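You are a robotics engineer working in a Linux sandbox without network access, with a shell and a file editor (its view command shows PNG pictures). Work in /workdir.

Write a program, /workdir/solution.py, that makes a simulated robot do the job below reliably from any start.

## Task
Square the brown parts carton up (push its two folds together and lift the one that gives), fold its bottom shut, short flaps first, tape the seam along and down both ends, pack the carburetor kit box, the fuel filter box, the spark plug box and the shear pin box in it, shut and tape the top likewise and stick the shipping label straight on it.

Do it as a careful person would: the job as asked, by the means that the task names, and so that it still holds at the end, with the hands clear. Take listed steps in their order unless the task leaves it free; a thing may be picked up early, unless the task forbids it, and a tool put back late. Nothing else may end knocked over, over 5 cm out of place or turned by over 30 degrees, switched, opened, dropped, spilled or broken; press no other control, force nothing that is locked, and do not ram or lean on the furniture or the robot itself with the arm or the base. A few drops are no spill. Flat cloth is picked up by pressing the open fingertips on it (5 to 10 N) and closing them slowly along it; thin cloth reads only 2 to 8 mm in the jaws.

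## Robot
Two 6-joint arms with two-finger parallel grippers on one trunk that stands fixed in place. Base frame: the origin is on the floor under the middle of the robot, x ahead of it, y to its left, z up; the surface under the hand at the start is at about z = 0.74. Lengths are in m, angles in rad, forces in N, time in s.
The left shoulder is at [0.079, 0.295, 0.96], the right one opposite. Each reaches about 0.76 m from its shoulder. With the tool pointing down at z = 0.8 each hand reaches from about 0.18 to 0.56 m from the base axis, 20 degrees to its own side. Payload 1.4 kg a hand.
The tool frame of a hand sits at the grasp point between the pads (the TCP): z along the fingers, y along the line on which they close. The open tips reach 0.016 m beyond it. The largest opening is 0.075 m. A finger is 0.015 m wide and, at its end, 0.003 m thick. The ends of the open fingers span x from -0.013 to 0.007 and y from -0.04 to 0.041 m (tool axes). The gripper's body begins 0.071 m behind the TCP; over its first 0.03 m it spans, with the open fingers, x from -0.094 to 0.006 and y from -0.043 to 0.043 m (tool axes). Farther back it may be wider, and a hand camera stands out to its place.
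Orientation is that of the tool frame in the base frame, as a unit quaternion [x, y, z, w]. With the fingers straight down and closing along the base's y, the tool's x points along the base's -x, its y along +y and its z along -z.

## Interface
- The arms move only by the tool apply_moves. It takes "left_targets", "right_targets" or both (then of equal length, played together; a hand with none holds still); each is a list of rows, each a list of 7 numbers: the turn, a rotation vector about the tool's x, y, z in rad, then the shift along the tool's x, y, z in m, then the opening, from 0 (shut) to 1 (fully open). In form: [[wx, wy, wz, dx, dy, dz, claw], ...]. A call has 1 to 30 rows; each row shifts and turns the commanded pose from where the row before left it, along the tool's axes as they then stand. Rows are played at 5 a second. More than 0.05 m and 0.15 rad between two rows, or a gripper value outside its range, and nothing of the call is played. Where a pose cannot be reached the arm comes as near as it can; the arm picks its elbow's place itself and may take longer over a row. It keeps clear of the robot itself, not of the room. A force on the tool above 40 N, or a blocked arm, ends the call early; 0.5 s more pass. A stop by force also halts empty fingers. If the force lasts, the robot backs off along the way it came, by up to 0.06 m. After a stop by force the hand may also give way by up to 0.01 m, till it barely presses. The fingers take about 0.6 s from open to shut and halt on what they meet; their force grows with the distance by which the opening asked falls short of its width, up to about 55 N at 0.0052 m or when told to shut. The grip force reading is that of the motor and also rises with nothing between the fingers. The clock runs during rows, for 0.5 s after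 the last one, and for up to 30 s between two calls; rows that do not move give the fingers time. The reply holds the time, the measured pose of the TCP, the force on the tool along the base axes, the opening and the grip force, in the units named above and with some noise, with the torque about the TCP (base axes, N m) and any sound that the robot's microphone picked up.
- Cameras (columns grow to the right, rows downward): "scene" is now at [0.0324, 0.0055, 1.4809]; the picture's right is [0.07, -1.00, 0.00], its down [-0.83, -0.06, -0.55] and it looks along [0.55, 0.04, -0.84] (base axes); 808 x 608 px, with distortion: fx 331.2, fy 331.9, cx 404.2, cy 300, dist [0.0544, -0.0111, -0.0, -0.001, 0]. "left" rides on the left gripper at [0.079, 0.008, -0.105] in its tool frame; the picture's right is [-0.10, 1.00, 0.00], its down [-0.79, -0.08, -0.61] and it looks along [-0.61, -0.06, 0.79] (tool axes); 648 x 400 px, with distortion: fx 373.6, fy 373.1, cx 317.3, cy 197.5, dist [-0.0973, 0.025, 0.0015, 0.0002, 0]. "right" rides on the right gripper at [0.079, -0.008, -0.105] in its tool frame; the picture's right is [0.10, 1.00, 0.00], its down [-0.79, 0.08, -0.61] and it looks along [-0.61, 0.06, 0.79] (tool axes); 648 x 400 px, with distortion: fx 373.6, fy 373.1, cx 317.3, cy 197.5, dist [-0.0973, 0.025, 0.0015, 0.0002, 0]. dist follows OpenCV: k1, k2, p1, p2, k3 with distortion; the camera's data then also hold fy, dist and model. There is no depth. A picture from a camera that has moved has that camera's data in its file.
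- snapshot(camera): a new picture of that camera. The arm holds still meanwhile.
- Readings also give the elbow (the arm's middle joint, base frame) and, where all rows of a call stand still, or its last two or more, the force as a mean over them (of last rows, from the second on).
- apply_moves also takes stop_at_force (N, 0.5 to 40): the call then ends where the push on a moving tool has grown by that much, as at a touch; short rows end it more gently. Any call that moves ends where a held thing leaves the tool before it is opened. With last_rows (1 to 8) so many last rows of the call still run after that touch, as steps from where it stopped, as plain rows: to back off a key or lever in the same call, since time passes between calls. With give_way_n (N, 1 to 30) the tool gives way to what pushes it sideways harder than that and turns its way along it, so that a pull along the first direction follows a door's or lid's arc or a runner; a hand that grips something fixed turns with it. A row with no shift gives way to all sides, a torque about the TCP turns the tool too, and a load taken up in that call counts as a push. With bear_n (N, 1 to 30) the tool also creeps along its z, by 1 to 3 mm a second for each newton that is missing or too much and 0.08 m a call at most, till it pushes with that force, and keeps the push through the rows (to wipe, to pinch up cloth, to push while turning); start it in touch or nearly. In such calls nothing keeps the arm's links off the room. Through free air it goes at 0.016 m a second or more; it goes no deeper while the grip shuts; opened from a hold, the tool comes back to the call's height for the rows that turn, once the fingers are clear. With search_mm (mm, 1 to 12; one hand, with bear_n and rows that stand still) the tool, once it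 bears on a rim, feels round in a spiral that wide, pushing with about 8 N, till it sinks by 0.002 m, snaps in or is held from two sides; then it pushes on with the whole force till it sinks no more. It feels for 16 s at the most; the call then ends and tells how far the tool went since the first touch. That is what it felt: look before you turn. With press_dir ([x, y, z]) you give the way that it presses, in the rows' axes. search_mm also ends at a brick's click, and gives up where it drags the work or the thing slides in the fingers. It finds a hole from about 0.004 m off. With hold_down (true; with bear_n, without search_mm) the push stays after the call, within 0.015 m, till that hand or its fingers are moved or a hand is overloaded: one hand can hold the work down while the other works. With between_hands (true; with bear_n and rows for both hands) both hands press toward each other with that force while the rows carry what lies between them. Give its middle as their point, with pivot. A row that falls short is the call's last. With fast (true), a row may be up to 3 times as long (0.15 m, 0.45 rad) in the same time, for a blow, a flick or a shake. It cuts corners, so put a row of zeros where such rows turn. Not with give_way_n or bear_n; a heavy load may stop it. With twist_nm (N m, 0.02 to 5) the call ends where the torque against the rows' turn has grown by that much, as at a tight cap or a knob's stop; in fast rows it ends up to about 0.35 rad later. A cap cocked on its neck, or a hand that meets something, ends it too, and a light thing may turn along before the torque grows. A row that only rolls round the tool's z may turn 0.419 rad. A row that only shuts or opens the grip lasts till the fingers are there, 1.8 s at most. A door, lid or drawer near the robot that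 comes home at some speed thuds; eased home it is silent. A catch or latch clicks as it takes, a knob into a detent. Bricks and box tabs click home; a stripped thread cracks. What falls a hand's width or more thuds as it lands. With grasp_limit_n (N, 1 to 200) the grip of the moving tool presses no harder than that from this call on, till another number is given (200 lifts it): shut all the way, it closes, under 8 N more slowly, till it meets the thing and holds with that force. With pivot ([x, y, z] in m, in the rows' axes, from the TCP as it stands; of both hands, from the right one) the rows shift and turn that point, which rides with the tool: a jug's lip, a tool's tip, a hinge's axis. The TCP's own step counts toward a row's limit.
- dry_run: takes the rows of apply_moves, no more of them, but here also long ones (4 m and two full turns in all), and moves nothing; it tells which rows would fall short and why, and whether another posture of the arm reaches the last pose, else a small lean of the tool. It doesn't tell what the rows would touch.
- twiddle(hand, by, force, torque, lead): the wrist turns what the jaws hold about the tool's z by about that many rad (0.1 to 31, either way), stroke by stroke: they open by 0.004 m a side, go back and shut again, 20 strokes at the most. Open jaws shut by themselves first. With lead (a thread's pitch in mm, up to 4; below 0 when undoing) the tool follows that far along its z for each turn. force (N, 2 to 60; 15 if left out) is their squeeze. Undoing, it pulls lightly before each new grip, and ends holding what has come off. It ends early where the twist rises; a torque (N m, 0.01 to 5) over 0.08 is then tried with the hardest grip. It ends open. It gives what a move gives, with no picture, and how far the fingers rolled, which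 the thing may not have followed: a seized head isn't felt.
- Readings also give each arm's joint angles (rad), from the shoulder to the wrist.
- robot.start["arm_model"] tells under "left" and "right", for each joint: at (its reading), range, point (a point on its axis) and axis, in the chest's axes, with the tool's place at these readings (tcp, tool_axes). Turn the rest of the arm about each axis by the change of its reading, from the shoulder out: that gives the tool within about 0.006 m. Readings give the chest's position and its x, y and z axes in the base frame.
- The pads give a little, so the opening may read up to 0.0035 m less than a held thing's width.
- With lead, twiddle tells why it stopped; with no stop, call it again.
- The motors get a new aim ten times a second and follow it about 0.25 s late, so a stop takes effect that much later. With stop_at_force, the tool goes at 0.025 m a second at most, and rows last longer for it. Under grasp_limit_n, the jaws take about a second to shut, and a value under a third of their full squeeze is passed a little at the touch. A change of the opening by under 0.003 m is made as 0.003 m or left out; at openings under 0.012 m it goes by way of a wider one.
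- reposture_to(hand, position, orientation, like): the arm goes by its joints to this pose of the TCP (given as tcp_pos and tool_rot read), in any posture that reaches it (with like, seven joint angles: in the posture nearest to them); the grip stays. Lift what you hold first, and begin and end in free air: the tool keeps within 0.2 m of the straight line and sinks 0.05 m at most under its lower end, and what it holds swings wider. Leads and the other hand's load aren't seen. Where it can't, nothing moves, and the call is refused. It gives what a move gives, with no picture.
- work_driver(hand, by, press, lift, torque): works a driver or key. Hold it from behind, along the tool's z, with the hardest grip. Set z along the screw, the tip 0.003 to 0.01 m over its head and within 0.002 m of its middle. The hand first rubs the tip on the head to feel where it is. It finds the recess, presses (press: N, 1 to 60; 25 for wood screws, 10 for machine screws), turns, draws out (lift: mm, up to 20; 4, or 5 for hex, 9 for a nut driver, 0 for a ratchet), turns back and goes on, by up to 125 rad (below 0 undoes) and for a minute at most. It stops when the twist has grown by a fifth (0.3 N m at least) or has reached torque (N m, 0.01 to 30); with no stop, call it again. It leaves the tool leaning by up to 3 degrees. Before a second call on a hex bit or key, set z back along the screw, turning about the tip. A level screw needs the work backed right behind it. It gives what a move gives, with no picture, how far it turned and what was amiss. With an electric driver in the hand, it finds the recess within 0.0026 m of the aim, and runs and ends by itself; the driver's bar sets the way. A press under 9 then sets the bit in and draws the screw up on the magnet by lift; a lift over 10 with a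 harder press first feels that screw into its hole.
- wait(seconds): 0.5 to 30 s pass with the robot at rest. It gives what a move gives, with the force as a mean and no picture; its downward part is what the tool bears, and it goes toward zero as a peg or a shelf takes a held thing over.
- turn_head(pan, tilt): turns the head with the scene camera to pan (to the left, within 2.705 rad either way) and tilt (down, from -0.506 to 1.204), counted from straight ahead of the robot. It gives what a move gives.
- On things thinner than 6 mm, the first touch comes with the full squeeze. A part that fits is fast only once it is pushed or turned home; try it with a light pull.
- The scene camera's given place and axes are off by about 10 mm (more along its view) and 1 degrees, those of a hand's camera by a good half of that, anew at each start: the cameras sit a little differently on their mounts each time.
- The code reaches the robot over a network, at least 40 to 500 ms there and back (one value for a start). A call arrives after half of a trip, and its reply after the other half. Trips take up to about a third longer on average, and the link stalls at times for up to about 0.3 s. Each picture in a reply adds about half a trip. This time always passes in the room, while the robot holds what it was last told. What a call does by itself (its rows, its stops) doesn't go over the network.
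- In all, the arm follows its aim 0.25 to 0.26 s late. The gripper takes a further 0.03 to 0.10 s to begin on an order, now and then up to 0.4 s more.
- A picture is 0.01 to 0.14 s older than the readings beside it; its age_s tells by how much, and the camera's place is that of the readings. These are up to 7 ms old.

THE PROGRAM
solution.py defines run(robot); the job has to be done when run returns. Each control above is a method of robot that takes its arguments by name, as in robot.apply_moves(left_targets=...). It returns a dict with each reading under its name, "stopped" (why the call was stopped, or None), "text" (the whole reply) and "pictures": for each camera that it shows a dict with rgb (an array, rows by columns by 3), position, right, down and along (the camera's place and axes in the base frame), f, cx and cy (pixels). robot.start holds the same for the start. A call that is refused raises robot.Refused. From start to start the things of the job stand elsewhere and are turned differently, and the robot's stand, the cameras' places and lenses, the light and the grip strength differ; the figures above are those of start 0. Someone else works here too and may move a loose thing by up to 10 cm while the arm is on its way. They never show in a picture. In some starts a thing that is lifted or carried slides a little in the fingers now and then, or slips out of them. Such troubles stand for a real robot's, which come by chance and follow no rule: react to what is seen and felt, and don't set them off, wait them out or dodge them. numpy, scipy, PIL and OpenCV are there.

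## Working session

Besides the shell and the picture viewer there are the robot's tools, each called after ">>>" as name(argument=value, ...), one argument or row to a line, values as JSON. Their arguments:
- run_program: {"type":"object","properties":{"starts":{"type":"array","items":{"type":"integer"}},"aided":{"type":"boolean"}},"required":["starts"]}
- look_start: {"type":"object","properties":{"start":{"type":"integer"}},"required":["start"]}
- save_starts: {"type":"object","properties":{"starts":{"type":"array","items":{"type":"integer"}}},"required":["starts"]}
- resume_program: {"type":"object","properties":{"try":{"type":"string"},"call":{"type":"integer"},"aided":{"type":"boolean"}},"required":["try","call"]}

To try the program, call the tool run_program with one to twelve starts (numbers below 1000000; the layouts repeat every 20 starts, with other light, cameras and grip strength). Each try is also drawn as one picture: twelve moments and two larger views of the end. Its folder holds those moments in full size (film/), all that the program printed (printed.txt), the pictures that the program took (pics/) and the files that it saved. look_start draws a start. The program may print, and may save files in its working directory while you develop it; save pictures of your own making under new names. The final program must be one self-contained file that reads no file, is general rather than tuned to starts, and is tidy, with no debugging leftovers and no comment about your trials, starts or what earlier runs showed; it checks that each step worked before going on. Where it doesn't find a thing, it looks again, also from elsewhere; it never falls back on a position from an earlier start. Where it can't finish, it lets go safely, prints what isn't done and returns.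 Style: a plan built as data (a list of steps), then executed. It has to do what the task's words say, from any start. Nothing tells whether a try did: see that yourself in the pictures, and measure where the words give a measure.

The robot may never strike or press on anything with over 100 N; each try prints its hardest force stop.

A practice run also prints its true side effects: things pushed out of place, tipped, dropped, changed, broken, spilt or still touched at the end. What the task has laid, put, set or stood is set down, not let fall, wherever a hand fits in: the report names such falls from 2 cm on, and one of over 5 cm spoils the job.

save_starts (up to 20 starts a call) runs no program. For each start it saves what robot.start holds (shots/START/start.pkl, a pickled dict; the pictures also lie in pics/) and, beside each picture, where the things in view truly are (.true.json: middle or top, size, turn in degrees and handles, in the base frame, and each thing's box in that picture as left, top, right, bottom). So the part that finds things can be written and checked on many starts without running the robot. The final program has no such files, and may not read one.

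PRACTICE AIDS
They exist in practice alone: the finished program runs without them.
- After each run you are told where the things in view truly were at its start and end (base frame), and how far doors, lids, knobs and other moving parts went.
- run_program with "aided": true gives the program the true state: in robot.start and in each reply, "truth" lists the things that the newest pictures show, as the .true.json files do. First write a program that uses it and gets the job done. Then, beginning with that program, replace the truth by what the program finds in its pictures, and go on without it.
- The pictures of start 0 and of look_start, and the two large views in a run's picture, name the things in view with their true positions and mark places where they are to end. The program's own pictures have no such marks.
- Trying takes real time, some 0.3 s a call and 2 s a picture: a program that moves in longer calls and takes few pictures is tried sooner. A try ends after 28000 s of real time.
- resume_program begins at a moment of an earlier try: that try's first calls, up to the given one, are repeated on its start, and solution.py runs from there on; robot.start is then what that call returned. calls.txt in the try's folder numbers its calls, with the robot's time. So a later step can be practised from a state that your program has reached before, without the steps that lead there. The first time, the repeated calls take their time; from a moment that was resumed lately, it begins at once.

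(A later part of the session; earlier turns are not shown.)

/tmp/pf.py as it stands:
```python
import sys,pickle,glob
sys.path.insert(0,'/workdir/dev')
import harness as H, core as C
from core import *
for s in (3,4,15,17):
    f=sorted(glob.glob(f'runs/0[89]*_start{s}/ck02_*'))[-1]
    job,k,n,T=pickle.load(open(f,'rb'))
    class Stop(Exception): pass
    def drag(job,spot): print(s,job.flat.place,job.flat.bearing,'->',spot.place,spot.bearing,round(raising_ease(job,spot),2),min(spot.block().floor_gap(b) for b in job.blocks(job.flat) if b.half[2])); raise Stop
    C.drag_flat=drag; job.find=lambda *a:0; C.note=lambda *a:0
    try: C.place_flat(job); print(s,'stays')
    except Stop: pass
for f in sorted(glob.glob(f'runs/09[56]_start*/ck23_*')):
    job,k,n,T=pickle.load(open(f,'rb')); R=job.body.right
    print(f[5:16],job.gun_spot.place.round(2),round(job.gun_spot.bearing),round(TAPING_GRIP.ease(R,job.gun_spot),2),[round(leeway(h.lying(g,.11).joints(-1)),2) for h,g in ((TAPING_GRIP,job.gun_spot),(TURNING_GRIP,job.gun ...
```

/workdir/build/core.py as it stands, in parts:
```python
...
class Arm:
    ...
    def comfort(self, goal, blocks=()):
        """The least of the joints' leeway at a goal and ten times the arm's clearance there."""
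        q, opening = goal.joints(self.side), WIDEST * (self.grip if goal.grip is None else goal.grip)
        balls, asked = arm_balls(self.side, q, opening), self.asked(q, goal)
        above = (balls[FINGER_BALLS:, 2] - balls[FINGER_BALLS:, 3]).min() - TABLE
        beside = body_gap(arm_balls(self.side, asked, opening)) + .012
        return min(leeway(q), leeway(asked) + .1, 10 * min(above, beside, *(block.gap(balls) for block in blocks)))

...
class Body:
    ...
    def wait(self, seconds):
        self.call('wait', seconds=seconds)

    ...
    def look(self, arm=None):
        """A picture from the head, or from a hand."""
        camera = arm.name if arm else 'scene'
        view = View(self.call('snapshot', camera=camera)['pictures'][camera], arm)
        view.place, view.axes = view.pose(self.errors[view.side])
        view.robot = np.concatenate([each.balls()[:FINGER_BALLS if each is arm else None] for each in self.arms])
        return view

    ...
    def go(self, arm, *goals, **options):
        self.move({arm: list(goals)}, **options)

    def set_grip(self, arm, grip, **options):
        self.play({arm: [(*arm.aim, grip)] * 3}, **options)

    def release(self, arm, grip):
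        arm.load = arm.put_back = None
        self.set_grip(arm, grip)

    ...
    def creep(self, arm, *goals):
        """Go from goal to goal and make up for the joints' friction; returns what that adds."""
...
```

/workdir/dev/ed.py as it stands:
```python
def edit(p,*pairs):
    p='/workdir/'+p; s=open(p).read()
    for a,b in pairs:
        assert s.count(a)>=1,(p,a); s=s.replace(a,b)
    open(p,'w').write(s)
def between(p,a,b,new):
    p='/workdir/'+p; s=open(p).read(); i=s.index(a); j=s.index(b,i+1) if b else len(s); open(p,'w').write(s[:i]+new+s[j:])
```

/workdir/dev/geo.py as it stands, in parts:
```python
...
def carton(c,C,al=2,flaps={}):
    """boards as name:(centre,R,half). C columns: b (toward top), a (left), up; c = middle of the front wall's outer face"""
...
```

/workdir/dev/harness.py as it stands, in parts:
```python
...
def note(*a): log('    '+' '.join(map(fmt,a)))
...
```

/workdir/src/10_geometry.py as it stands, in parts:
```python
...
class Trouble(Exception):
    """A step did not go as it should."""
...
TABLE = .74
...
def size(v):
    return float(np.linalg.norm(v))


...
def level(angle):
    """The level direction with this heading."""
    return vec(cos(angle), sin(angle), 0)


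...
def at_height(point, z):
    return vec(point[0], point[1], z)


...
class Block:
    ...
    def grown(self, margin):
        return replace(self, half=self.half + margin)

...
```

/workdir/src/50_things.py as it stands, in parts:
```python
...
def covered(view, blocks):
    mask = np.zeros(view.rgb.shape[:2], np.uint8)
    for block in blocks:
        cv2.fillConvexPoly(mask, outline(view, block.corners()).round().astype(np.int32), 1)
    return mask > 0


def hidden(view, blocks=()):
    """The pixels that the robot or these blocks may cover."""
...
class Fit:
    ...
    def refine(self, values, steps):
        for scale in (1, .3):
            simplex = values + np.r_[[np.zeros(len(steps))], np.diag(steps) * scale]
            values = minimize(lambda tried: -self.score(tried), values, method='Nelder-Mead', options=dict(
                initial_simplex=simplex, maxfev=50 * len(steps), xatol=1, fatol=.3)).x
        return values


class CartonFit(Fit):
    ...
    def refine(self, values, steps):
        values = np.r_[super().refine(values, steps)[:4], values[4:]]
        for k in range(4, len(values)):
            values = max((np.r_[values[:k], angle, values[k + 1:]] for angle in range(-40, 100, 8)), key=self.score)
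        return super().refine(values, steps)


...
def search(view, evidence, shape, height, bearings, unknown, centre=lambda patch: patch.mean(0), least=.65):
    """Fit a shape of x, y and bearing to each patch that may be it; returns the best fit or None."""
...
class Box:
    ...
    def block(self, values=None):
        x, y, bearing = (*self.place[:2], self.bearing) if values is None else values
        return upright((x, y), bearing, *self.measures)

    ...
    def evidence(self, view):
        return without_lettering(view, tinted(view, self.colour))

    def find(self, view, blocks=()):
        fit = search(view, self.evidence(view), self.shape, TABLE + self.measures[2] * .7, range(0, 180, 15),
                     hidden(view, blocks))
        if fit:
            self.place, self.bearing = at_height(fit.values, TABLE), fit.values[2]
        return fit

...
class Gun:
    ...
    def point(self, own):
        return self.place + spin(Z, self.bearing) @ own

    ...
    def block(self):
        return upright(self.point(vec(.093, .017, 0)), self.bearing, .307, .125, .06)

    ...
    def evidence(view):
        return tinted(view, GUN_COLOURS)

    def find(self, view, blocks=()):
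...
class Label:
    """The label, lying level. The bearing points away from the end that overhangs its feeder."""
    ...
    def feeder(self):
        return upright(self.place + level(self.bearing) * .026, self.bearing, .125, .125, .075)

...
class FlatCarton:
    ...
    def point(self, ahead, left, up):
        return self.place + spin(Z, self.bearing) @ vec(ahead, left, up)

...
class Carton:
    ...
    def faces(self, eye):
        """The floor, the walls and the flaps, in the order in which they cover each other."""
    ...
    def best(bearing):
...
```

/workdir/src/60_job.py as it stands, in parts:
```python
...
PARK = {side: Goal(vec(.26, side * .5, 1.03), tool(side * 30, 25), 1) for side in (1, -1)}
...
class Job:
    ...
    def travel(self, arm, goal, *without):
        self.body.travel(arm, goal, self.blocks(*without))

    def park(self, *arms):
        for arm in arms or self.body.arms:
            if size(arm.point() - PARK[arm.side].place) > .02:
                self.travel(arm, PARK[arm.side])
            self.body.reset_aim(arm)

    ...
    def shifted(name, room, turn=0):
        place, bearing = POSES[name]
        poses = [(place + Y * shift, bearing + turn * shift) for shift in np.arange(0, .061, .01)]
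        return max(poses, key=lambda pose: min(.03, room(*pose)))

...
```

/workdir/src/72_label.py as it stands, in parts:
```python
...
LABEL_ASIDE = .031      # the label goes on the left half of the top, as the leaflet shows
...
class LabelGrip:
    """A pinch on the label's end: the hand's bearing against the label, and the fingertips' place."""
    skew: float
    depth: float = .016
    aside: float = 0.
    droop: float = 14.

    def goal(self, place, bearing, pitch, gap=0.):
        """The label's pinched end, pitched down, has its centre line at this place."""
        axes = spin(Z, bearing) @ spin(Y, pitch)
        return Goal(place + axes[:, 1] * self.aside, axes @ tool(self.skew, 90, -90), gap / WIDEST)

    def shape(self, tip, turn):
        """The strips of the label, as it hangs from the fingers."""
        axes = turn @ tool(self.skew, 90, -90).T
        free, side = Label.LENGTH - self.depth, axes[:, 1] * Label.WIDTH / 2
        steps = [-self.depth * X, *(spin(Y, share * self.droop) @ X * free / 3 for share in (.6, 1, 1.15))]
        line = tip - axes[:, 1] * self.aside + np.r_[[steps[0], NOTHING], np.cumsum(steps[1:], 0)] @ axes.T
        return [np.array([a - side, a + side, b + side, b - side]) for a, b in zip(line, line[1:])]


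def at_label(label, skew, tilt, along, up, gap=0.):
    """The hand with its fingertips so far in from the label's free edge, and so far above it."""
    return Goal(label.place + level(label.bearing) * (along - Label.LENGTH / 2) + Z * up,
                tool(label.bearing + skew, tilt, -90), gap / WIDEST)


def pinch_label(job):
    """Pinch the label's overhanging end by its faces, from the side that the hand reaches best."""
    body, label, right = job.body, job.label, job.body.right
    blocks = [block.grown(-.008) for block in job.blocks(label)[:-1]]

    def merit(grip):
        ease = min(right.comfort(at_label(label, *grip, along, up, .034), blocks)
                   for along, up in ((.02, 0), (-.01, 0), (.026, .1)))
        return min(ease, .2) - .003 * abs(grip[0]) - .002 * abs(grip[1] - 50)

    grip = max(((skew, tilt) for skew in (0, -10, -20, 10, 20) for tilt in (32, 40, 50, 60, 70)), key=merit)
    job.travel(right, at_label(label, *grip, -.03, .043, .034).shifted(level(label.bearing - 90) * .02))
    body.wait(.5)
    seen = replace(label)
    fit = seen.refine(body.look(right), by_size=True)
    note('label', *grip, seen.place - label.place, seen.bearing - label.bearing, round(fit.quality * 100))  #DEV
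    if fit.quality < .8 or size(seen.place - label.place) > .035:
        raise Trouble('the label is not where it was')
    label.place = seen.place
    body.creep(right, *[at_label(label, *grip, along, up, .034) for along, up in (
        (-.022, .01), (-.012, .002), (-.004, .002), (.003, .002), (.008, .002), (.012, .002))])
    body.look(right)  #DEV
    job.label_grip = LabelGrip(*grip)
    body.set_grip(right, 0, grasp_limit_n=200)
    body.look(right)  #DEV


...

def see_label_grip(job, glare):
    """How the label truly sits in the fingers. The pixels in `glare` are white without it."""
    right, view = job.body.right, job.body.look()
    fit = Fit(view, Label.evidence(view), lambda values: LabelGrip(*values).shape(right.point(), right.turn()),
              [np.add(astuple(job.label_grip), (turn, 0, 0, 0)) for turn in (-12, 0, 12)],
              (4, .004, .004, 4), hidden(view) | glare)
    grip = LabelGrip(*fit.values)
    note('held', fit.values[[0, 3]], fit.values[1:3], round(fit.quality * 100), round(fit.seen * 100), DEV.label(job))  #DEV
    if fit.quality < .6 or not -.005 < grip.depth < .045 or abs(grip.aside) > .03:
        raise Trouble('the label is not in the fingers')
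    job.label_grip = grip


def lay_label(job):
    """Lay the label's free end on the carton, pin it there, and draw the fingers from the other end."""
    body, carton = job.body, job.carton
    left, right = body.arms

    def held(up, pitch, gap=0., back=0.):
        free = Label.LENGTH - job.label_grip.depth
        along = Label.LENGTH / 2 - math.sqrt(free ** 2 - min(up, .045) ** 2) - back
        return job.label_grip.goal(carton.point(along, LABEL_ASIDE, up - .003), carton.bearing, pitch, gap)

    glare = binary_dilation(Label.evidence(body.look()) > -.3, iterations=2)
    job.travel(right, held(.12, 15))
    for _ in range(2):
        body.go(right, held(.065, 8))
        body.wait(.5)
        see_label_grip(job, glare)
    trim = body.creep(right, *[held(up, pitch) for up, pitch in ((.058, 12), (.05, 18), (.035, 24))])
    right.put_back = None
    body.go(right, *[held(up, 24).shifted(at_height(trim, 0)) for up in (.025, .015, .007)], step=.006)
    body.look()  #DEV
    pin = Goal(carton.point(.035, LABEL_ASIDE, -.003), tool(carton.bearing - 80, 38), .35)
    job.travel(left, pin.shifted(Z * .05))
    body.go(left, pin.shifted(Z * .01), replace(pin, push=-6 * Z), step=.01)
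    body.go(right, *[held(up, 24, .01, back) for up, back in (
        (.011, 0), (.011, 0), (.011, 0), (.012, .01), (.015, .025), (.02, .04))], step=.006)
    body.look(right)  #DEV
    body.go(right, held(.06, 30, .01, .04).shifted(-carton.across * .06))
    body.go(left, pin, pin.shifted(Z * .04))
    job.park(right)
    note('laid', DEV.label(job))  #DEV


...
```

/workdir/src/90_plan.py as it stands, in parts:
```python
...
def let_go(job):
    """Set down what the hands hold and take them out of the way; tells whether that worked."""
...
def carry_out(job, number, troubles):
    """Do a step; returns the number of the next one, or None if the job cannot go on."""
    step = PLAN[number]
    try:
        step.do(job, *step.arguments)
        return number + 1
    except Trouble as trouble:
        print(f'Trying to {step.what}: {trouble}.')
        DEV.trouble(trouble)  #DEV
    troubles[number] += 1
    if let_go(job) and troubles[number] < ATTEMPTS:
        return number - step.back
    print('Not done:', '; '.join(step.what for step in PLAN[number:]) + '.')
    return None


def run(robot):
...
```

```bash
cd /workdir; cat src/50_things.py
```

```text
# ---------------------------------------------------------------------------------------------
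# The things, and how to find them
# ---------------------------------------------------------------------------------------------

# Colours after balancing on the grey table: least and greatest hue, and the saturation at an edge.
BROWN = (22, 40, .22)
ORANGE = (20, 40, .56)
RED = (-18, 14, .33)
GUN_COLOURS = (-18, 40, .52)


def balanced(view):
    """Hue, saturation and brightness, such that the table is grey and of brightness 1."""
    if not hasattr(view, 'hsv'):
        spots = np.array([(x, y, TABLE) for x in np.arange(.25, .62, .01) for y in np.arange(-.6, .5, .01)])
        u, v = view.pixels(spots).round().astype(int).T
        seen = (u >= 0) & (u < view.rgb.shape[1]) & (v >= 0) & (v < view.rgb.shape[0])
        colours = view.rgb[v[seen], u[seen]][~hidden(view)[v[seen], u[seen]]] + 1.
        colours = colours[np.ptp(colours, axis=1) < .3 * colours.max(1)]
        grey = np.median(colours, axis=0) if len(colours) > 20 else vec(115, 115, 115)
        view.hsv = cv2.cvtColor(((view.rgb + 1.) / grey).astype(np.float32), cv2.COLOR_RGB2HSV)
    return view.hsv


def outline(view, points):
    return cv2.convexHull(view.pixels(points).astype(np.float32))[:, 0]


def covered(view, blocks):
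    mask = np.zeros(view.rgb.shape[:2], np.uint8)
    for block in blocks:
        cv2.fillConvexPoly(mask, outline(view, block.corners()).round().astype(np.int32), 1)
    return mask > 0


def hidden(view, blocks=()):
    """The pixels that the robot or these blocks may cover."""
    mask = np.zeros(view.rgb.shape[:2], np.uint8)
    depths = (view.robot[:, :3] - view.place) @ view.axes[:, 2]
    for pixel, radius, depth in zip(view.pixels(view.robot[:, :3]), view.robot[:, 3], depths):
        if depth > .03:
            slant = math.hypot(1, size(view.slopes(pixel)) / 2)
            cv2.circle(mask, pixel.astype(int).tolist(), int((radius + .003) * slant / depth * view.focus[0] + 2), 1, -1)
    return (mask > 0) | covered(view, [*blocks, *([] if view.side else [BASE_PLATE])])


def tinted(view, colour):
    """For each pixel, from 1 where it has this colour to -1 where it has not."""
    low, high, edge = colour
    hue, saturation, brightness = cv2.split(balanced(view))
    inside = (high - low) / 2 - np.abs(nearest(hue, (low + high) / 2) - (low + high) / 2)
    return np.minimum.reduce([(saturation - edge) / .12, inside / 3, (brightness - .2) / .05]).clip(-1, 1)


def without_lettering(view, evidence):
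    return cv2.morphologyEx(evidence, cv2.MORPH_CLOSE, np.ones((21, 21) if view.side else (7, 7)))


def without_holes(evidence):
    solid = cv2.morphologyEx((evidence > 0).astype(np.uint8), cv2.MORPH_CLOSE, np.ones((5, 5), np.uint8))
    return np.where(binary_erosion(binary_fill_holes(solid), iterations=2), np.float32(1), evidence)


def patches(evidence, least=25):
    """The pixels of each connected patch, largest first."""
    mask = cv2.morphologyEx((evidence > 0).astype(np.uint8), cv2.MORPH_CLOSE, np.ones((3, 3), np.uint8))
    _, labels, stats, _ = cv2.connectedComponentsWithStats(mask)
    order = [n for n in np.argsort(-stats[:, cv2.CC_STAT_AREA]) if n and stats[n, cv2.CC_STAT_AREA] >= least]
    return [np.argwhere(labels == n)[:, ::-1] for n in order[:12]]


def within_reach(point):
    return -.05 < point[0] < .8 and abs(point[1]) < .75


class Fit:
    """Lays the outline of a shape over the evidence in a picture.

    A shape is a function from numbers to solids, each given by its corners. `cover` tells how well
    the pixels within the outline agree, `spill` how much of its border is of the same colour, and
    `seen` how much of it is in view.
    """

    def __init__(self, view, evidence, shape, starts, steps, unknown):
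        self.view, self.shape = view, shape
        pixels = view.pixels(np.concatenate([solid for start in starts for solid in shape(start)]))
        pad = 8 + .15 * np.ptp(pixels, axis=0).max()
        self.corner = np.floor(pixels.min(0) - pad).clip(-500, 1000)
        self.extent = np.ceil(pixels.max(0) + pad - self.corner).clip(1, 900).astype(int)
        self.zoom = float(np.clip(300 / self.extent.max(), .5, 4))
        self.known, self.evidence = self.cut(~unknown), self.cut(np.where(unknown, 0, evidence))
        self.values = self.refine(np.array(max(starts, key=self.score), float), steps)
        inside = self.draw(self.values) > 127
        border = (cv2.dilate(inside.astype(np.uint8), np.ones((17, 17), np.uint8)) > 0) & ~cv2.dilate(
            inside.astype(np.uint8), np.ones((7, 7), np.uint8)).astype(bool)
        self.seen = self.known[inside].sum() / max(1, inside.sum())
        self.cover = (self.evidence[inside] > 0).sum() / max(1, self.known[inside].sum())
        self.spill = (self.evidence[border] > 0).sum() / max(1, self.known[border].sum())
        self.quality = self.cover - self.spill if self.seen > .3 else 0

    def cut(self, picture):
        return cv2.warpAffine(picture.astype(np.float32), np.c_[np.eye(2), -self.corner] * self.zoom,
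                              (self.extent * self.zoom).astype(int).tolist())

    def polygon(self, solid):
        return (((outline(self.view, solid) - self.corner) * self.zoom).clip(-5000, 5000) * 16).astype(np.int32)

    def draw(self, values):
        mask = np.zeros(self.evidence.shape, np.uint8)
        for solid in self.shape(values):
            cv2.fillConvexPoly(mask, self.polygon(solid), 255, cv2.LINE_AA, 4)
        return mask

    def score(self, values):
        return float(np.vdot(self.draw(values).astype(np.float32), self.evidence)) / 255

    def refine(self, values, steps):
        for scale in (1, .3):
            simplex = values + np.r_[[np.zeros(len(steps))], np.diag(steps) * scale]
            values = minimize(lambda tried: -self.score(tried), values, method='Nelder-Mead', options=dict(
                initial_simplex=simplex, maxfev=50 * len(steps), xatol=1, fatol=.3)).x
        return values


class CartonFit(Fit):
    """A fit of faces that are each of even brightness; later faces cover earlier ones.

    The numbers are x, y, bearing, shear and the flaps' angles. The last five leave their
    expected values only for good evidence.
    """

    def __init__(self, view, evidence, shape, starts, steps, unknown):
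        self.expected, self.shade = starts[0][3:], None
        super().__init__(view, evidence, shape, starts, steps, unknown)

    def score(self, values):
        if self.shade is None:
            self.shade = self.cut(np.log(balanced(self.view)[..., 2] + .3))
        faces = np.zeros(self.evidence.shape, np.uint8)
        for n, face in enumerate(self.shape(values), 1):
            cv2.fillConvexPoly(faces, self.polygon(face), n, cv2.LINE_8, 4)
        counted = (faces > 0) & (self.known > .9)
        labels, shade = faces[counted], self.shade[counted]
        means = np.bincount(labels, shade) / np.bincount(labels).clip(1)
        uneven = np.minimum(np.abs(shade - means[labels]) * 1.5, .6).sum()
        surprise = 25 * np.log1p(((values[3:] - self.expected) / 8) ** 2).sum() + 10 * abs(values[3])
        return float(self.evidence[counted].sum() - uneven - surprise * self.zoom ** 2)

    def refine(self, values, steps):
        values = np.r_[super().refine(values, steps)[:4], values[4:]]
        for k in range(4, len(values)):
            values = max((np.r_[values[:k], angle, values[k + 1:]] for angle in range(-40, 100, 8)), key=self.score)
        return super().refine(values, steps)


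def thickest(patch):
    """The pixel that lies deepest inside a patch."""
    corner = patch.min(0) - 1
    mask = np.zeros(np.ptp(patch, axis=0) + 3, np.uint8)
    mask[tuple((patch - corner).T)] = 1
    return corner + np.unravel_index(cv2.distanceTransform(mask, cv2.DIST_L2, 5).argmax(), mask.shape)


def search(view, evidence, shape, height, bearings, unknown, centre=lambda patch: patch.mean(0), least=.65):
    """Fit a shape of x, y and bearing to each patch that may be it; returns the best fit or None."""
    fits = []
    for patch in patches(np.where(unknown, 0, evidence)):
        middle = view.on_level(centre(patch), height)[0]
        starts = [vec(*middle[:2], bearing) for bearing in bearings]
        expected = cv2.contourArea(outline(view, np.concatenate(shape(starts[0]))))
        if within_reach(middle) and .12 < len(patch) / max(expected, 1) < 2.5:
            fits.append(Fit(view, evidence, shape, starts, (.008, .008, 8), unknown))
    best = max(fits, key=lambda fit: fit.quality * min(1, fit.seen + .3), default=None)
    return best if best and best.quality > least else None


@dataclass(eq=False)
class Box:
    name: str
    measures: tuple
    colour: tuple
    place: np.ndarray = None
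    bearing: float = 0.
    packed: bool = False

    def block(self, values=None):
        x, y, bearing = (*self.place[:2], self.bearing) if values is None else values
        return upright((x, y), bearing, *self.measures)

    def shape(self, values):
        return [self.block(values).corners()]

    def evidence(self, view):
        return without_lettering(view, tinted(view, self.colour))

    def find(self, view, blocks=()):
        fit = search(view, self.evidence(view), self.shape, TABLE + self.measures[2] * .7, range(0, 180, 15),
                     hidden(view, blocks))
        if fit:
            self.place, self.bearing = at_height(fit.values, TABLE), fit.values[2]
        return fit

    def refine(self, view):
        """Fit it again, near where it is thought to be; a small part of it in view will do."""
        fit = Fit(view, self.evidence(view), self.shape, [(*self.place[:2], self.bearing)], (.008, .008, 5), hidden(view))
        self.place, self.bearing = at_height(fit.values, TABLE), fit.values[2]
        return fit if fit.seen > .1 and fit.cover - fit.spill > .6 else None


@dataclass(eq=False)
class Gun:
    """The tape gun. Its own axes: x from the handle's middle to the roller, z up as it lies."""
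    place: np.ndarray = None
    bearing: float = 0.
    name = 'tape gun'
    HEIGHT = TABLE + .029
    ROLL = vec(.1244, .024, 0)
    ROLLER = vec(.231, -.032, 0)
    BALANCE, WEIGHT = vec(.11, .01, 0), 4.5
    SOLIDS = (Block(NOTHING, np.eye(3), vec(.06, .011, .015)).corners(),
              ROLL + [level(angle) * .054 + Z * z for angle in range(0, 360, 20) for z in (-.025, .025)])

    def point(self, own):
        return self.place + spin(Z, self.bearing) @ own

    @property
    def middle(self):
        return self.point(self.ROLL)

    def block(self):
        return upright(self.point(vec(.093, .017, 0)), self.bearing, .307, .125, .06)

    @staticmethod
    def evidence(view):
        return tinted(view, GUN_COLOURS)

    def find(self, view, blocks=()):
        def shape(values):
            return [at_height(values, self.HEIGHT) + (solid - self.ROLL) @ spin(Z, values[2]).T for solid in self.SOLIDS]

        fit = search(view, self.evidence(view), shape, self.HEIGHT, range(0, 360, 4), hidden(view, blocks), thickest, .7)
        if fit:
            self.bearing = nearest(fit.values[2], -50)
            self.place = at_height(fit.values, self.HEIGHT) - spin(Z, self.bearing) @ self.ROLL
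        return fit


@dataclass(eq=False)
class Label:
    """The label, lying level. The bearing points away from the end that overhangs its feeder."""
    place: np.ndarray = None
    bearing: float = 0.
    height: float = TABLE + .075
    name = 'shipping label'
    LENGTH, WIDTH = .114, .076

    def block(self, values=None):
        x, y, bearing = (*self.place[:2], self.bearing) if values is None else values
        return upright((x, y), bearing, self.LENGTH, self.WIDTH, 0, self.height)

    def shape(self, values):
        return [self.block(values).corners()]

    def feeder(self):
        return upright(self.place + level(self.bearing) * .026, self.bearing, .125, .125, .075)

    @staticmethod
    def evidence(view):
        _, saturation, brightness = cv2.split(balanced(view))
        white = np.minimum((brightness - 1.35) / .25, (.25 - saturation) / .05).clip(-1, 1)
        return without_holes(white) if view.side else without_lettering(view, white)

    def find(self, view, blocks=()):
        fit = search(view, self.evidence(view), self.shape, self.height, range(0, 180, 15), hidden(view, blocks))
        if fit:
            self.place = at_height(fit.values, self.height)
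            self.bearing = nearest(fit.values[2], heading(self.place) / 2, 180)
        return fit

    def refine(self, view, by_size=False):
        """Fit it again, near where it is thought to be. From close by, its size can also tell its height."""
        ray = unit(at_height(self.place, self.height) - view.place) * by_size
        fit = Fit(view, self.evidence(view), lambda values: [self.block(values[:3]).corners() + ray * values[3]],
                  [(*self.place[:2], self.bearing, 0)], (.008, .008, 5, .02), hidden(view))
        self.place, self.bearing = at_height(fit.values, self.height) + ray * fit.values[3], fit.values[2]
        self.height = self.place[2]
        return fit


@dataclass(eq=False)
class FlatCarton:
    """The folded carton. The bearing points from its bottom flaps to its top flaps."""
    place: np.ndarray = None
    bearing: float = 0.
    name = 'flat carton'

    def block(self, values=None):
        x, y, bearing = (*self.place[:2], self.bearing) if values is None else values
        return upright((x, y), bearing, .256, .361, .009)

    @property
    def middle(self):
        return self.place

    def point(self, ahead, left, up):
        return self.place + spin(Z, self.bearing) @ vec(ahead, left, up)

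    def way_to(self, spot):
        return size(spot.place - self.place) + abs(spot.bearing - self.bearing) / 500

    def toward(self, spot, share):
        """Part way to a spot. It turns late, when it is clear of its old neighbours."""
        return FlatCarton(self.place + (spot.place - self.place) * share,
                          self.bearing + (spot.bearing - self.bearing) * share ** 2)

    @staticmethod
    def evidence(view):
        return cv2.morphologyEx(np.minimum(tinted(view, BROWN), -Gun.evidence(view)), cv2.MORPH_CLOSE, np.ones((5, 5)))

    def find(self, view, blocks=()):
        fit = search(view, self.evidence(view), lambda values: [self.block(values).corners()], TABLE + .009,
                     range(-90, 90, 6), hidden(view, blocks))
        if fit:
            self.place, self.bearing = at_height(fit.values, TABLE), nearest(fit.values[2], 0, 180)
        return fit


@dataclass(eq=False)
class Carton:
    """The squared carton. The bearing runs along its seam, away from the robot.

    `flaps` are the angles of the near, far, left and right flap of the end that is being shut:
    0 is in line with the wall, 90 is shut. `quarters` counts the quarter turns from bottom up.
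    """
    place: np.ndarray
    bearing: float
    flaps: np.ndarray
    quarters: int = 0
    shear: float = 0.
    name = 'carton'
    LENGTH, WIDTH, HEIGHT, FLAP, BOARD = .21, .15, .106, .075, .0037

    @property
    def along(self):
        return level(self.bearing)

    @property
    def across(self):
        return level(self.bearing + 90)

    @property
    def middle(self):
        return at_height(self.place, TABLE + (.129, .109, .0567)[self.quarters])

    def point(self, along, across, up):
        """A point, counted from the middle of the shut upper face."""
        return self.middle + self.along * along + self.across * across + Z * (self.HEIGHT / 2 + self.BOARD + up)

    def block(self):
        if self.quarters == 1:
            return upright(self.place - self.along * .036, self.bearing, .19, .165, .22)
        height = self.point(0, 0, self.FLAP * max(0, *map(cos, self.flaps)))[2] - TABLE
        near, far, left, right = (self.FLAP * sin(max(0, -angle)) for angle in self.flaps)
        return upright(self.place + (self.along * (far - near) + self.across * (left - right)) / 2, self.bearing,
                       .22 + near + far, .16 + left + right, height)

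    def faces(self, eye):
        """The floor, the walls and the flaps, in the order in which they cover each other."""
        rim = np.array([X * along * (self.LENGTH + self.BOARD) + level(90 + self.shear) * across * (self.WIDTH + self.BOARD)
                        + Z * self.HEIGHT for along, across in ((-1, -1), (-1, 1), (1, 1), (1, -1))]) / 2
        drop, walls, flaps = Z * (.181 if self.quarters == 0 else .109), [], []
        for k, angle in zip((0, 2, 1, 3), self.flaps):
            a, b = rim[k], rim[(k + 1) % 4]
            walls.append([a - drop, b - drop, b, a])
            slot, rise = unit(b - a) * .002, Z * self.BOARD * (sin(angle) / 2 - (k % 2 == 0))
            a, b = a + slot + rise, b - slot + rise
            reach = (Z * cos(angle) + unit(np.cross(slot, Z)) * sin(angle)) * (self.FLAP + self.BOARD / 2 * sin(angle))
            flaps.append([a, b, b + reach, a + reach])
        axes = spin(Z, self.bearing) @ spin(Y, -90 * (self.quarters == 1))
        floor, walls, flaps = (self.middle + np.array(part) @ axes.T for part in ([rim - drop], walls, flaps))
        return [*floor, *(face for part in (walls, flaps)
                          for face in sorted(part, key=lambda face: -size(face[2:].mean(0) - eye)))]

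    def find(self, view, blocks=(), clutter=False):
        def posed(values):
            return replace(self, place=at_height(values, TABLE), bearing=values[2],
                           shear=values[3] * (self.quarters != 1), flaps=values[4:] if len(values) > 4 else self.flaps)

        evidence, unknown = without_holes(tinted(view, BROWN)), hidden(view, blocks) | clutter
        places = [view.on_level(patch.mean(0), self.point(0, 0, -.04)[2])[0]
                  for patch in patches(np.where(unknown, 0, evidence), 3000)]
        places = [self.place] + [place for place in places if size((place - self.place)[:2]) < .16]
        count = 4 if self.quarters == 1 else 8
        starts = [np.r_[place[:2], self.bearing + turn, 0, self.flaps][:count] for place in places for turn in (-15, 0, 15)]
        fit = CartonFit(view, evidence, lambda values: posed(values).faces(view.place), starts,
                        (.008, .008, 5, 5, 10, 10, 10, 10)[:count], unknown)
        vars(self).update(vars(posed(fit.values)))
        return fit

    def shows_tape(self, view, alongs, z):
        """Whether the centre line is more colourful than the card beside it, at each of these places."""
        spots = np.array([at_height(self.place + self.along * along, z) for along in alongs])
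        saturation = cv2.blur(balanced(view)[..., 1], (3, 3))
        on, left, right = (saturation[tuple(view.pixels(spots + self.across * aside).round().astype(int).T[::-1])]
                           for aside in (0, .05, -.05))
        note('tape', (on - np.maximum(left, right)) / 10)  #DEV
        return on > np.maximum(left, right) + .15


def find_leaflet(marks):
    """The leaning board with the instructions, as the plane that holds the most marks."""
    marks = marks[(marks[:, 2] > TABLE + .02) & (marks[:, 2] < TABLE + .3) & (marks[:, 0] < .9)]
    best = []
    for bearing in range(-70, 71):
        axes = spin(Z, bearing) @ spin(Y, 27)
        depths = marks @ axes[:, 0]
        for depth in np.arange(.1, .5, .004) - TABLE * sin(27) + .25:
            on = np.abs(depths - depth) < .005
            if on.sum() > len(best):
                best, found = marks[on], (axes, depth)
    if len(best) < 20:
        return None
    axes, depth = found
    across = np.percentile(best @ axes[:, 1], (3, 97)).mean()
    middle = axes @ vec(depth, across, (TABLE + .133 - depth * axes[2, 0]) / axes[2, 2])
    return Block(middle, axes, vec(.004, .23, .155))


def find_table(view, blocks):
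    """Lay the outline of the table top over the edges of the grey that the head sees."""
    step, depth, width = .005, 150, 270
    _, saturation, brightness = cv2.split(balanced(view))
    grey = np.minimum((.25 - saturation) / .1, (.55 - np.abs(np.log(brightness))) / .2).clip(0, 1)
    layers = np.dstack([np.log(view.rgb + 10.), grey]).astype(np.float32)
    layers[hidden(view, blocks) | binary_dilation(view.rgb.max(2) == 0, iterations=3)] = np.nan
    cells = np.arange(-200, 200) * step

    def best(bearing):
        spots = vec(.55, -.05, TABLE) + cells[:, None, None] * level(bearing) + cells[:, None] * level(bearing + 90)
        pixels = view.pixels(spots).reshape(*spots.shape[:2], 2).astype(np.float32)
        above = cv2.remap(layers, pixels, None, cv2.INTER_LINEAR, borderValue=[np.nan] * 4)
        score = .6 * cv2.blur(np.nan_to_num(above[..., 3] - .5), (width, depth))
        for axis, half, side in ((0, depth // 2, (width, 1)), (1, width // 2, (1, depth))):
            contrast = np.minimum(np.linalg.norm(np.gradient(above[..., :3], axis=axis), axis=2) / .1, 1)
            for way in (-1, 1):
                edge = np.nan_to_num(contrast * np.roll(above[..., 3], 2 * way, axis))
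                score += np.roll(cv2.blur(edge, side), -way * half, axis)
        peak = np.unravel_index(score.argmax(), score.shape)
        return score[peak], upright(spots[peak], bearing, depth * step, width * step, 0)

    return max(map(best, np.arange(-60, 61, 1.)), key=lambda pair: pair[0])[1]


def boxes():
    return [Box('carburetor kit box', (.100, .054, .034), (200, 245, .3)),
            Box('fuel filter box', (.085, .042, .042), (90, 150, .24)),
            Box('spark plug box', (.088, .050, .026), (41, 66, .4)),
            Box('shear pin box', (.070, .045, .030), RED)]
```

```bash
cd /workdir; dev/py <<'EOF'
from ed import *
edit('src/72_label.py', ("    depth: float = .016\n", "    depth: float = .014\n"))
between('src/72_label.py', 'def pinch_label(job):', 'def see_label_grip', '''def label_approach(job):
    """The bearing against the label and the tilt with which the right hand reaches its end best."""
    blocks = [block.grown(-.008) for block in job.blocks(job.label)[:-1]]

    def merit(way):
        ease = min(job.body.right.comfort(at_label(job.label, *way, along, up, .034), blocks)
                   for along, up in ((.02, 0), (-.01, 0), (.026, .1)))
        return min(ease, .2) - .003 * abs(way[0]) - .002 * abs(way[1] - 50)

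    return max(((skew, tilt) for skew in (0, -10, -20, 10, 20) for tilt in (32, 40, 50, 60, 70)), key=merit)


def pinch_label(job, skew, tilt):
    """Pinch the label's overhanging end by its faces."""
    body, label, right = job.body, job.label, job.body.right
    job.travel(right, at_label(label, skew, tilt, -.03, .043, .034).shifted(level(label.bearing - 90) * .02))
    body.wait(.5)
    seen = replace(label)
    fit = seen.refine(body.look(right), by_size=True)
    note('label', skew, tilt, seen.place - label.place, seen.bearing - label.bearing, round(fit.quality * 100))  #DEV
    if fit.quality < .8 or size(seen.place - label.place) > .035:
        raise Trouble('the label is not where it was')
    label.place = seen.place
    body.creep(right, *[at_label(label, skew, tilt, along, up, .034) for along, up in (
        (-.022, .01), (-.012, .002), (-.004, .002), (.003, .002), (.008, .002), (.012, .002))])
    body.look(right)  #DEV
    body.set_grip(right, 0, grasp_limit_n=200)
    job.label_grip = LabelGrip(skew)
    body.look(right)  #DEV


def take_label(job):
    """Peel the label off its feeder, unless it has left it already."""
    body, label, right = job.body, job.label, job.body.right
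    if label.laid or (job.label_grip and not label.find(body.look())):
        return
    job.find(label)
    skew, tilt = label_approach(job)
    pinch_label(job, skew, tilt)
    body.go(right, *[at_label(label, skew, tilt, along, up) for along, up in (
        (.012, .018), (.016, .035), (.022, .06), (.022, .1))], step=.008)
    left_behind = replace(label, height=label.place[2]).refine(body.look(right))
    note('left behind', round(left_behind.quality * 100), DEV.label(job) if job.carton else '')  #DEV
    if left_behind.quality > .88:
        job.label_grip = None
        raise Trouble('the label is still on its feeder')
    body.go(right, right.ease(at_label(label, skew, 65, .02, .15)))


def return_label(job):
    """Lay a label that could not be stuck on back on its feeder."""
    body, right, way = job.body, job.body.right, label_approach(job)
    over, down, away = (at_label(job.label, *way, *spot) for spot in ((0, .1), (.012, .003), (-.035, .008, .02)))
    job.travel(right, over)
    body.go(right, down, step=.008)
    body.release(right, away.grip)
    job.label_grip = None
    body.go(right, away, step=.008)


''')
edit('src/72_label.py',
("""    body, carton = job.body, job.carton
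    left, right = body.arms

    def held(up, pitch, gap=0., back=0.):
        free = Label.LENGTH - job.label_grip.depth
        along = Label.LENGTH / 2 - math.sqrt(free ** 2 - min(up, .045) ** 2) - back
        return job.label_grip.goal(carton.point(along, LABEL_ASIDE, up - .003), carton.bearing, pitch, gap)

""", """    body, carton = job.body, job.carton
    left, right = body.arms
    if job.label.laid:
        return

    def held(up, pitch, gap=0., back=0.):
        free = Label.LENGTH - job.label_grip.depth
        along = Label.LENGTH / 2 - math.sqrt(free ** 2 - min(up, .045) ** 2) - back
        return job.label_grip.goal(carton.point(along, LABEL_ASIDE, up - .003), carton.bearing, pitch, gap)

"""),
("    right.put_back = None\n", ""),
("""    body.go(right, *[held(up, 24, .01, back) for up, back in (
        (.011, 0), (.011, 0), (.011, 0), (.012, .01), (.015, .025), (.02, .04))], step=.006)
    body.look(right)  #DEV
    body.go(right, held(.06, 30, .01, .04).shifted(-carton.across * .06))
""", """    out = [held(up, 24, .01, back) for up, back in ((.011, 0), (.011, 0), (.011, 0), (.012, .01), (.015, .025), (.02, .04))]
    away = held(.06, 30, .01, .04).shifted(-carton.across * .06)
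    job.label_grip, job.label.laid = None, True
    body.go(right, *out, step=.006)
    body.look(right)  #DEV
    body.go(right, away)
"""))
edit('src/50_things.py',
("""    height: float = TABLE + .075
    name = 'shipping label'""", """    height: float = TABLE + .075
    laid: bool = False
    name = 'shipping label'"""),
("""        fit = search(view, self.evidence(view), self.shape, self.height, range(0, 180, 15), hidden(view, blocks))
        if fit:
            self.place = at_height(fit.values, self.height)
""", """        far = self.place is not None and ~covered(view, [self.block().grown(.12)])
        fit = search(view, self.evidence(view), self.shape, self.height, range(0, 180, 15), hidden(view, blocks) | far)
        if fit:
            self.place = at_height(fit.values, self.height)
"""))
edit('src/60_job.py',
("""                self.travel(arm, PARK[arm.side])
""", """                holds_label = arm is self.body.right and self.label_grip
                self.travel(arm, replace(PARK[arm.side], grip=0 if holds_label else 1))
"""))
edit('src/90_plan.py',
("""        return number - step.back
""", """        return number - step.back
    if job.label_grip:
        job.body.right.put_back = partial(return_label, job)
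        let_go(job)
"""))
EOF
grep -n "def label" -A14 dev/harness.py | head -40; grep -n "class Block" -A32 src/10_geometry.py; python3 dev/build.py; python3 /tmp/pf.py
```

```text
65:def label(job):
66-    t=S.truth['shipping label']; c=true_carton(C.replace(job.carton))
67-    return 'true',(np.array(t['centre'])-c.point(0,0,0))@C.spin(C.Z,c.bearing),round(C.nearest(t['yaw']+90-c.bearing,0,180)),t.get('tilt'),'' if 'shipping label' in S.fresh else 'stale'
68-S.label=label
69-def auto(robot):
70-    """the checkpoint that a resumed run starts from"""
71-    r=robot.start; start=os.getcwd().rsplit('_',1)[1]; best=None
72-    if 't' in r and r['t']<.01: return None
73-    for f in glob.glob(f'/workdir/runs/*_{start}/marks.txt'):
74-        for l in open(f):
75-            ck,*v=l.split(); v=np.array(v,float); d=abs(v[0]-r['t'])*.002+np.abs(v[1:]-np.r_[r['left_tcp_pos'],r['right_tcp_pos']]).sum()
76-            if best is None or d<=best[0]: best=d,os.path.dirname(f)+'/'+ck
77-    return best[1]
78-def gaps(body,a):
79-    j=S.job; b=a.balls(); out=[]
110:class Block:
111-    """A cuboid."""
112-    middle: np.ndarray
113-    axes: np.ndarray
114-    half: np.ndarray
115-
116-    def corners(self):
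117-        signs = np.array([(i, j, k) for i in (-1, 1) for j in (-1, 1) for k in (-1, 1)])
118-        return self.middle + (signs * self.half) @ self.axes.T
119-
120-    def grown(self, margin):
121-        return replace(self, half=self.half + margin)
122-
123-    def gap(self, balls):
124-        """The least distance to balls, which are rows of x, y, z and radius."""
125-        beyond = np.abs((balls[:, :3] - self.middle) @ self.axes) - self.half
126-        outside = np.linalg.norm(np.maximum(beyond, 0), axis=1)
127-        return float((outside + np.minimum(beyond.max(1), 0) - balls[:, 3]).min())
128-
129-    def inset(self, points):
130-        """How far points lie within the outline of an upright block, as seen from above."""
131-        return float((self.half - np.abs((points - self.middle) @ self.axes))[..., :2].min())
132-
133-    def floor_gap(self, other):
134-        """The distance between the outlines of two upright blocks, as seen from above."""
135-        a, b = self.corners(), other.corners()
136-        sides = np.c_[self.axes[:, :2], other.axes[:, :2]]
137-        a, b = a @ sides, b @ sides
138-        return float(np.maximum(a.min(0) - b.max(0), b.min(0) - a.max(0)).max())
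139-
140-
141-def upright(place, bearing, length, width, height, foot=TABLE):
142-    return Block(at_height(place, foot + height / 2), spin(Z, bearing), vec(length, width, height) / 2)
3 [ 0.357 -0.038  0.74 ] -14.314750866498883 -> [0.395 0.12  0.74 ] 3 0.13 0.009837543795660764
4 stays
15 [ 0.459 -0.001  0.74 ] -16.097005975048504 -> [0.455 0.02  0.74 ] -2 0.42 0.034783829336891836
17 [ 0.321 -0.035  0.74 ] 26.11408735479884 -> [0.425 0.04  0.74 ] 8 0.4 0.025361080157965593
095_start0/ [ 0.39 -0.32  0.77] -96 0.58 [0.58, 0.59, 0.65]
095_start17 [ 0.41 -0.37  0.77] -102 0.55 [0.55, 0.57, 0.64]
095_start3/ [ 0.33 -0.27  0.77] -85 0.6 [0.6, 0.61, 0.66]
095_start9/ [ 0.42 -0.39  0.77] -96 0.39 [0.39, 0.53, 0.55]
096_start1/ [ 0.47 -0.33  0.77] -87 0.42 [0.42, 0.45, 0.46]
096_start11 [ 0.41 -0.33  0.77] -98 0.61 [0.6, 0.55, 0.65]
096_start13 [ 0.36 -0.3   0.77] -88 0.5 [0.5, 0.64, 0.64]
096_start14 [ 0.32 -0.32  0.77] -88 0.44 [0.44, 0.66, 0.65]
096_start15 [ 0.41 -0.35  0.77] -101 0.58 [0.58, 0.57, 0.57]
096_start18 [ 0.46 -0.33  0.77] -102 0.61 [0.48, 0.45, 0.6]
096_start2/ [ 0.45 -0.31  0.77] -91 0.52 [0.52, 0.52, 0.58]
096_start4/ [ 0.43 -0.31  0.77] -89 0.49 [0.49, 0.54, 0.62]
096_start5/ [ 0.42 -0.35  0.77] -88 0.36 [0.36, 0.55, 0.53]
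096_start8/ [ 0.42 -0.33  0.77] -87 0.41 [0.41, 0.55, 0.57]
096_start9/ [ 0.42 -0.39  0.77] -96 0.38 [0.38, 0.53, 0.54]
```

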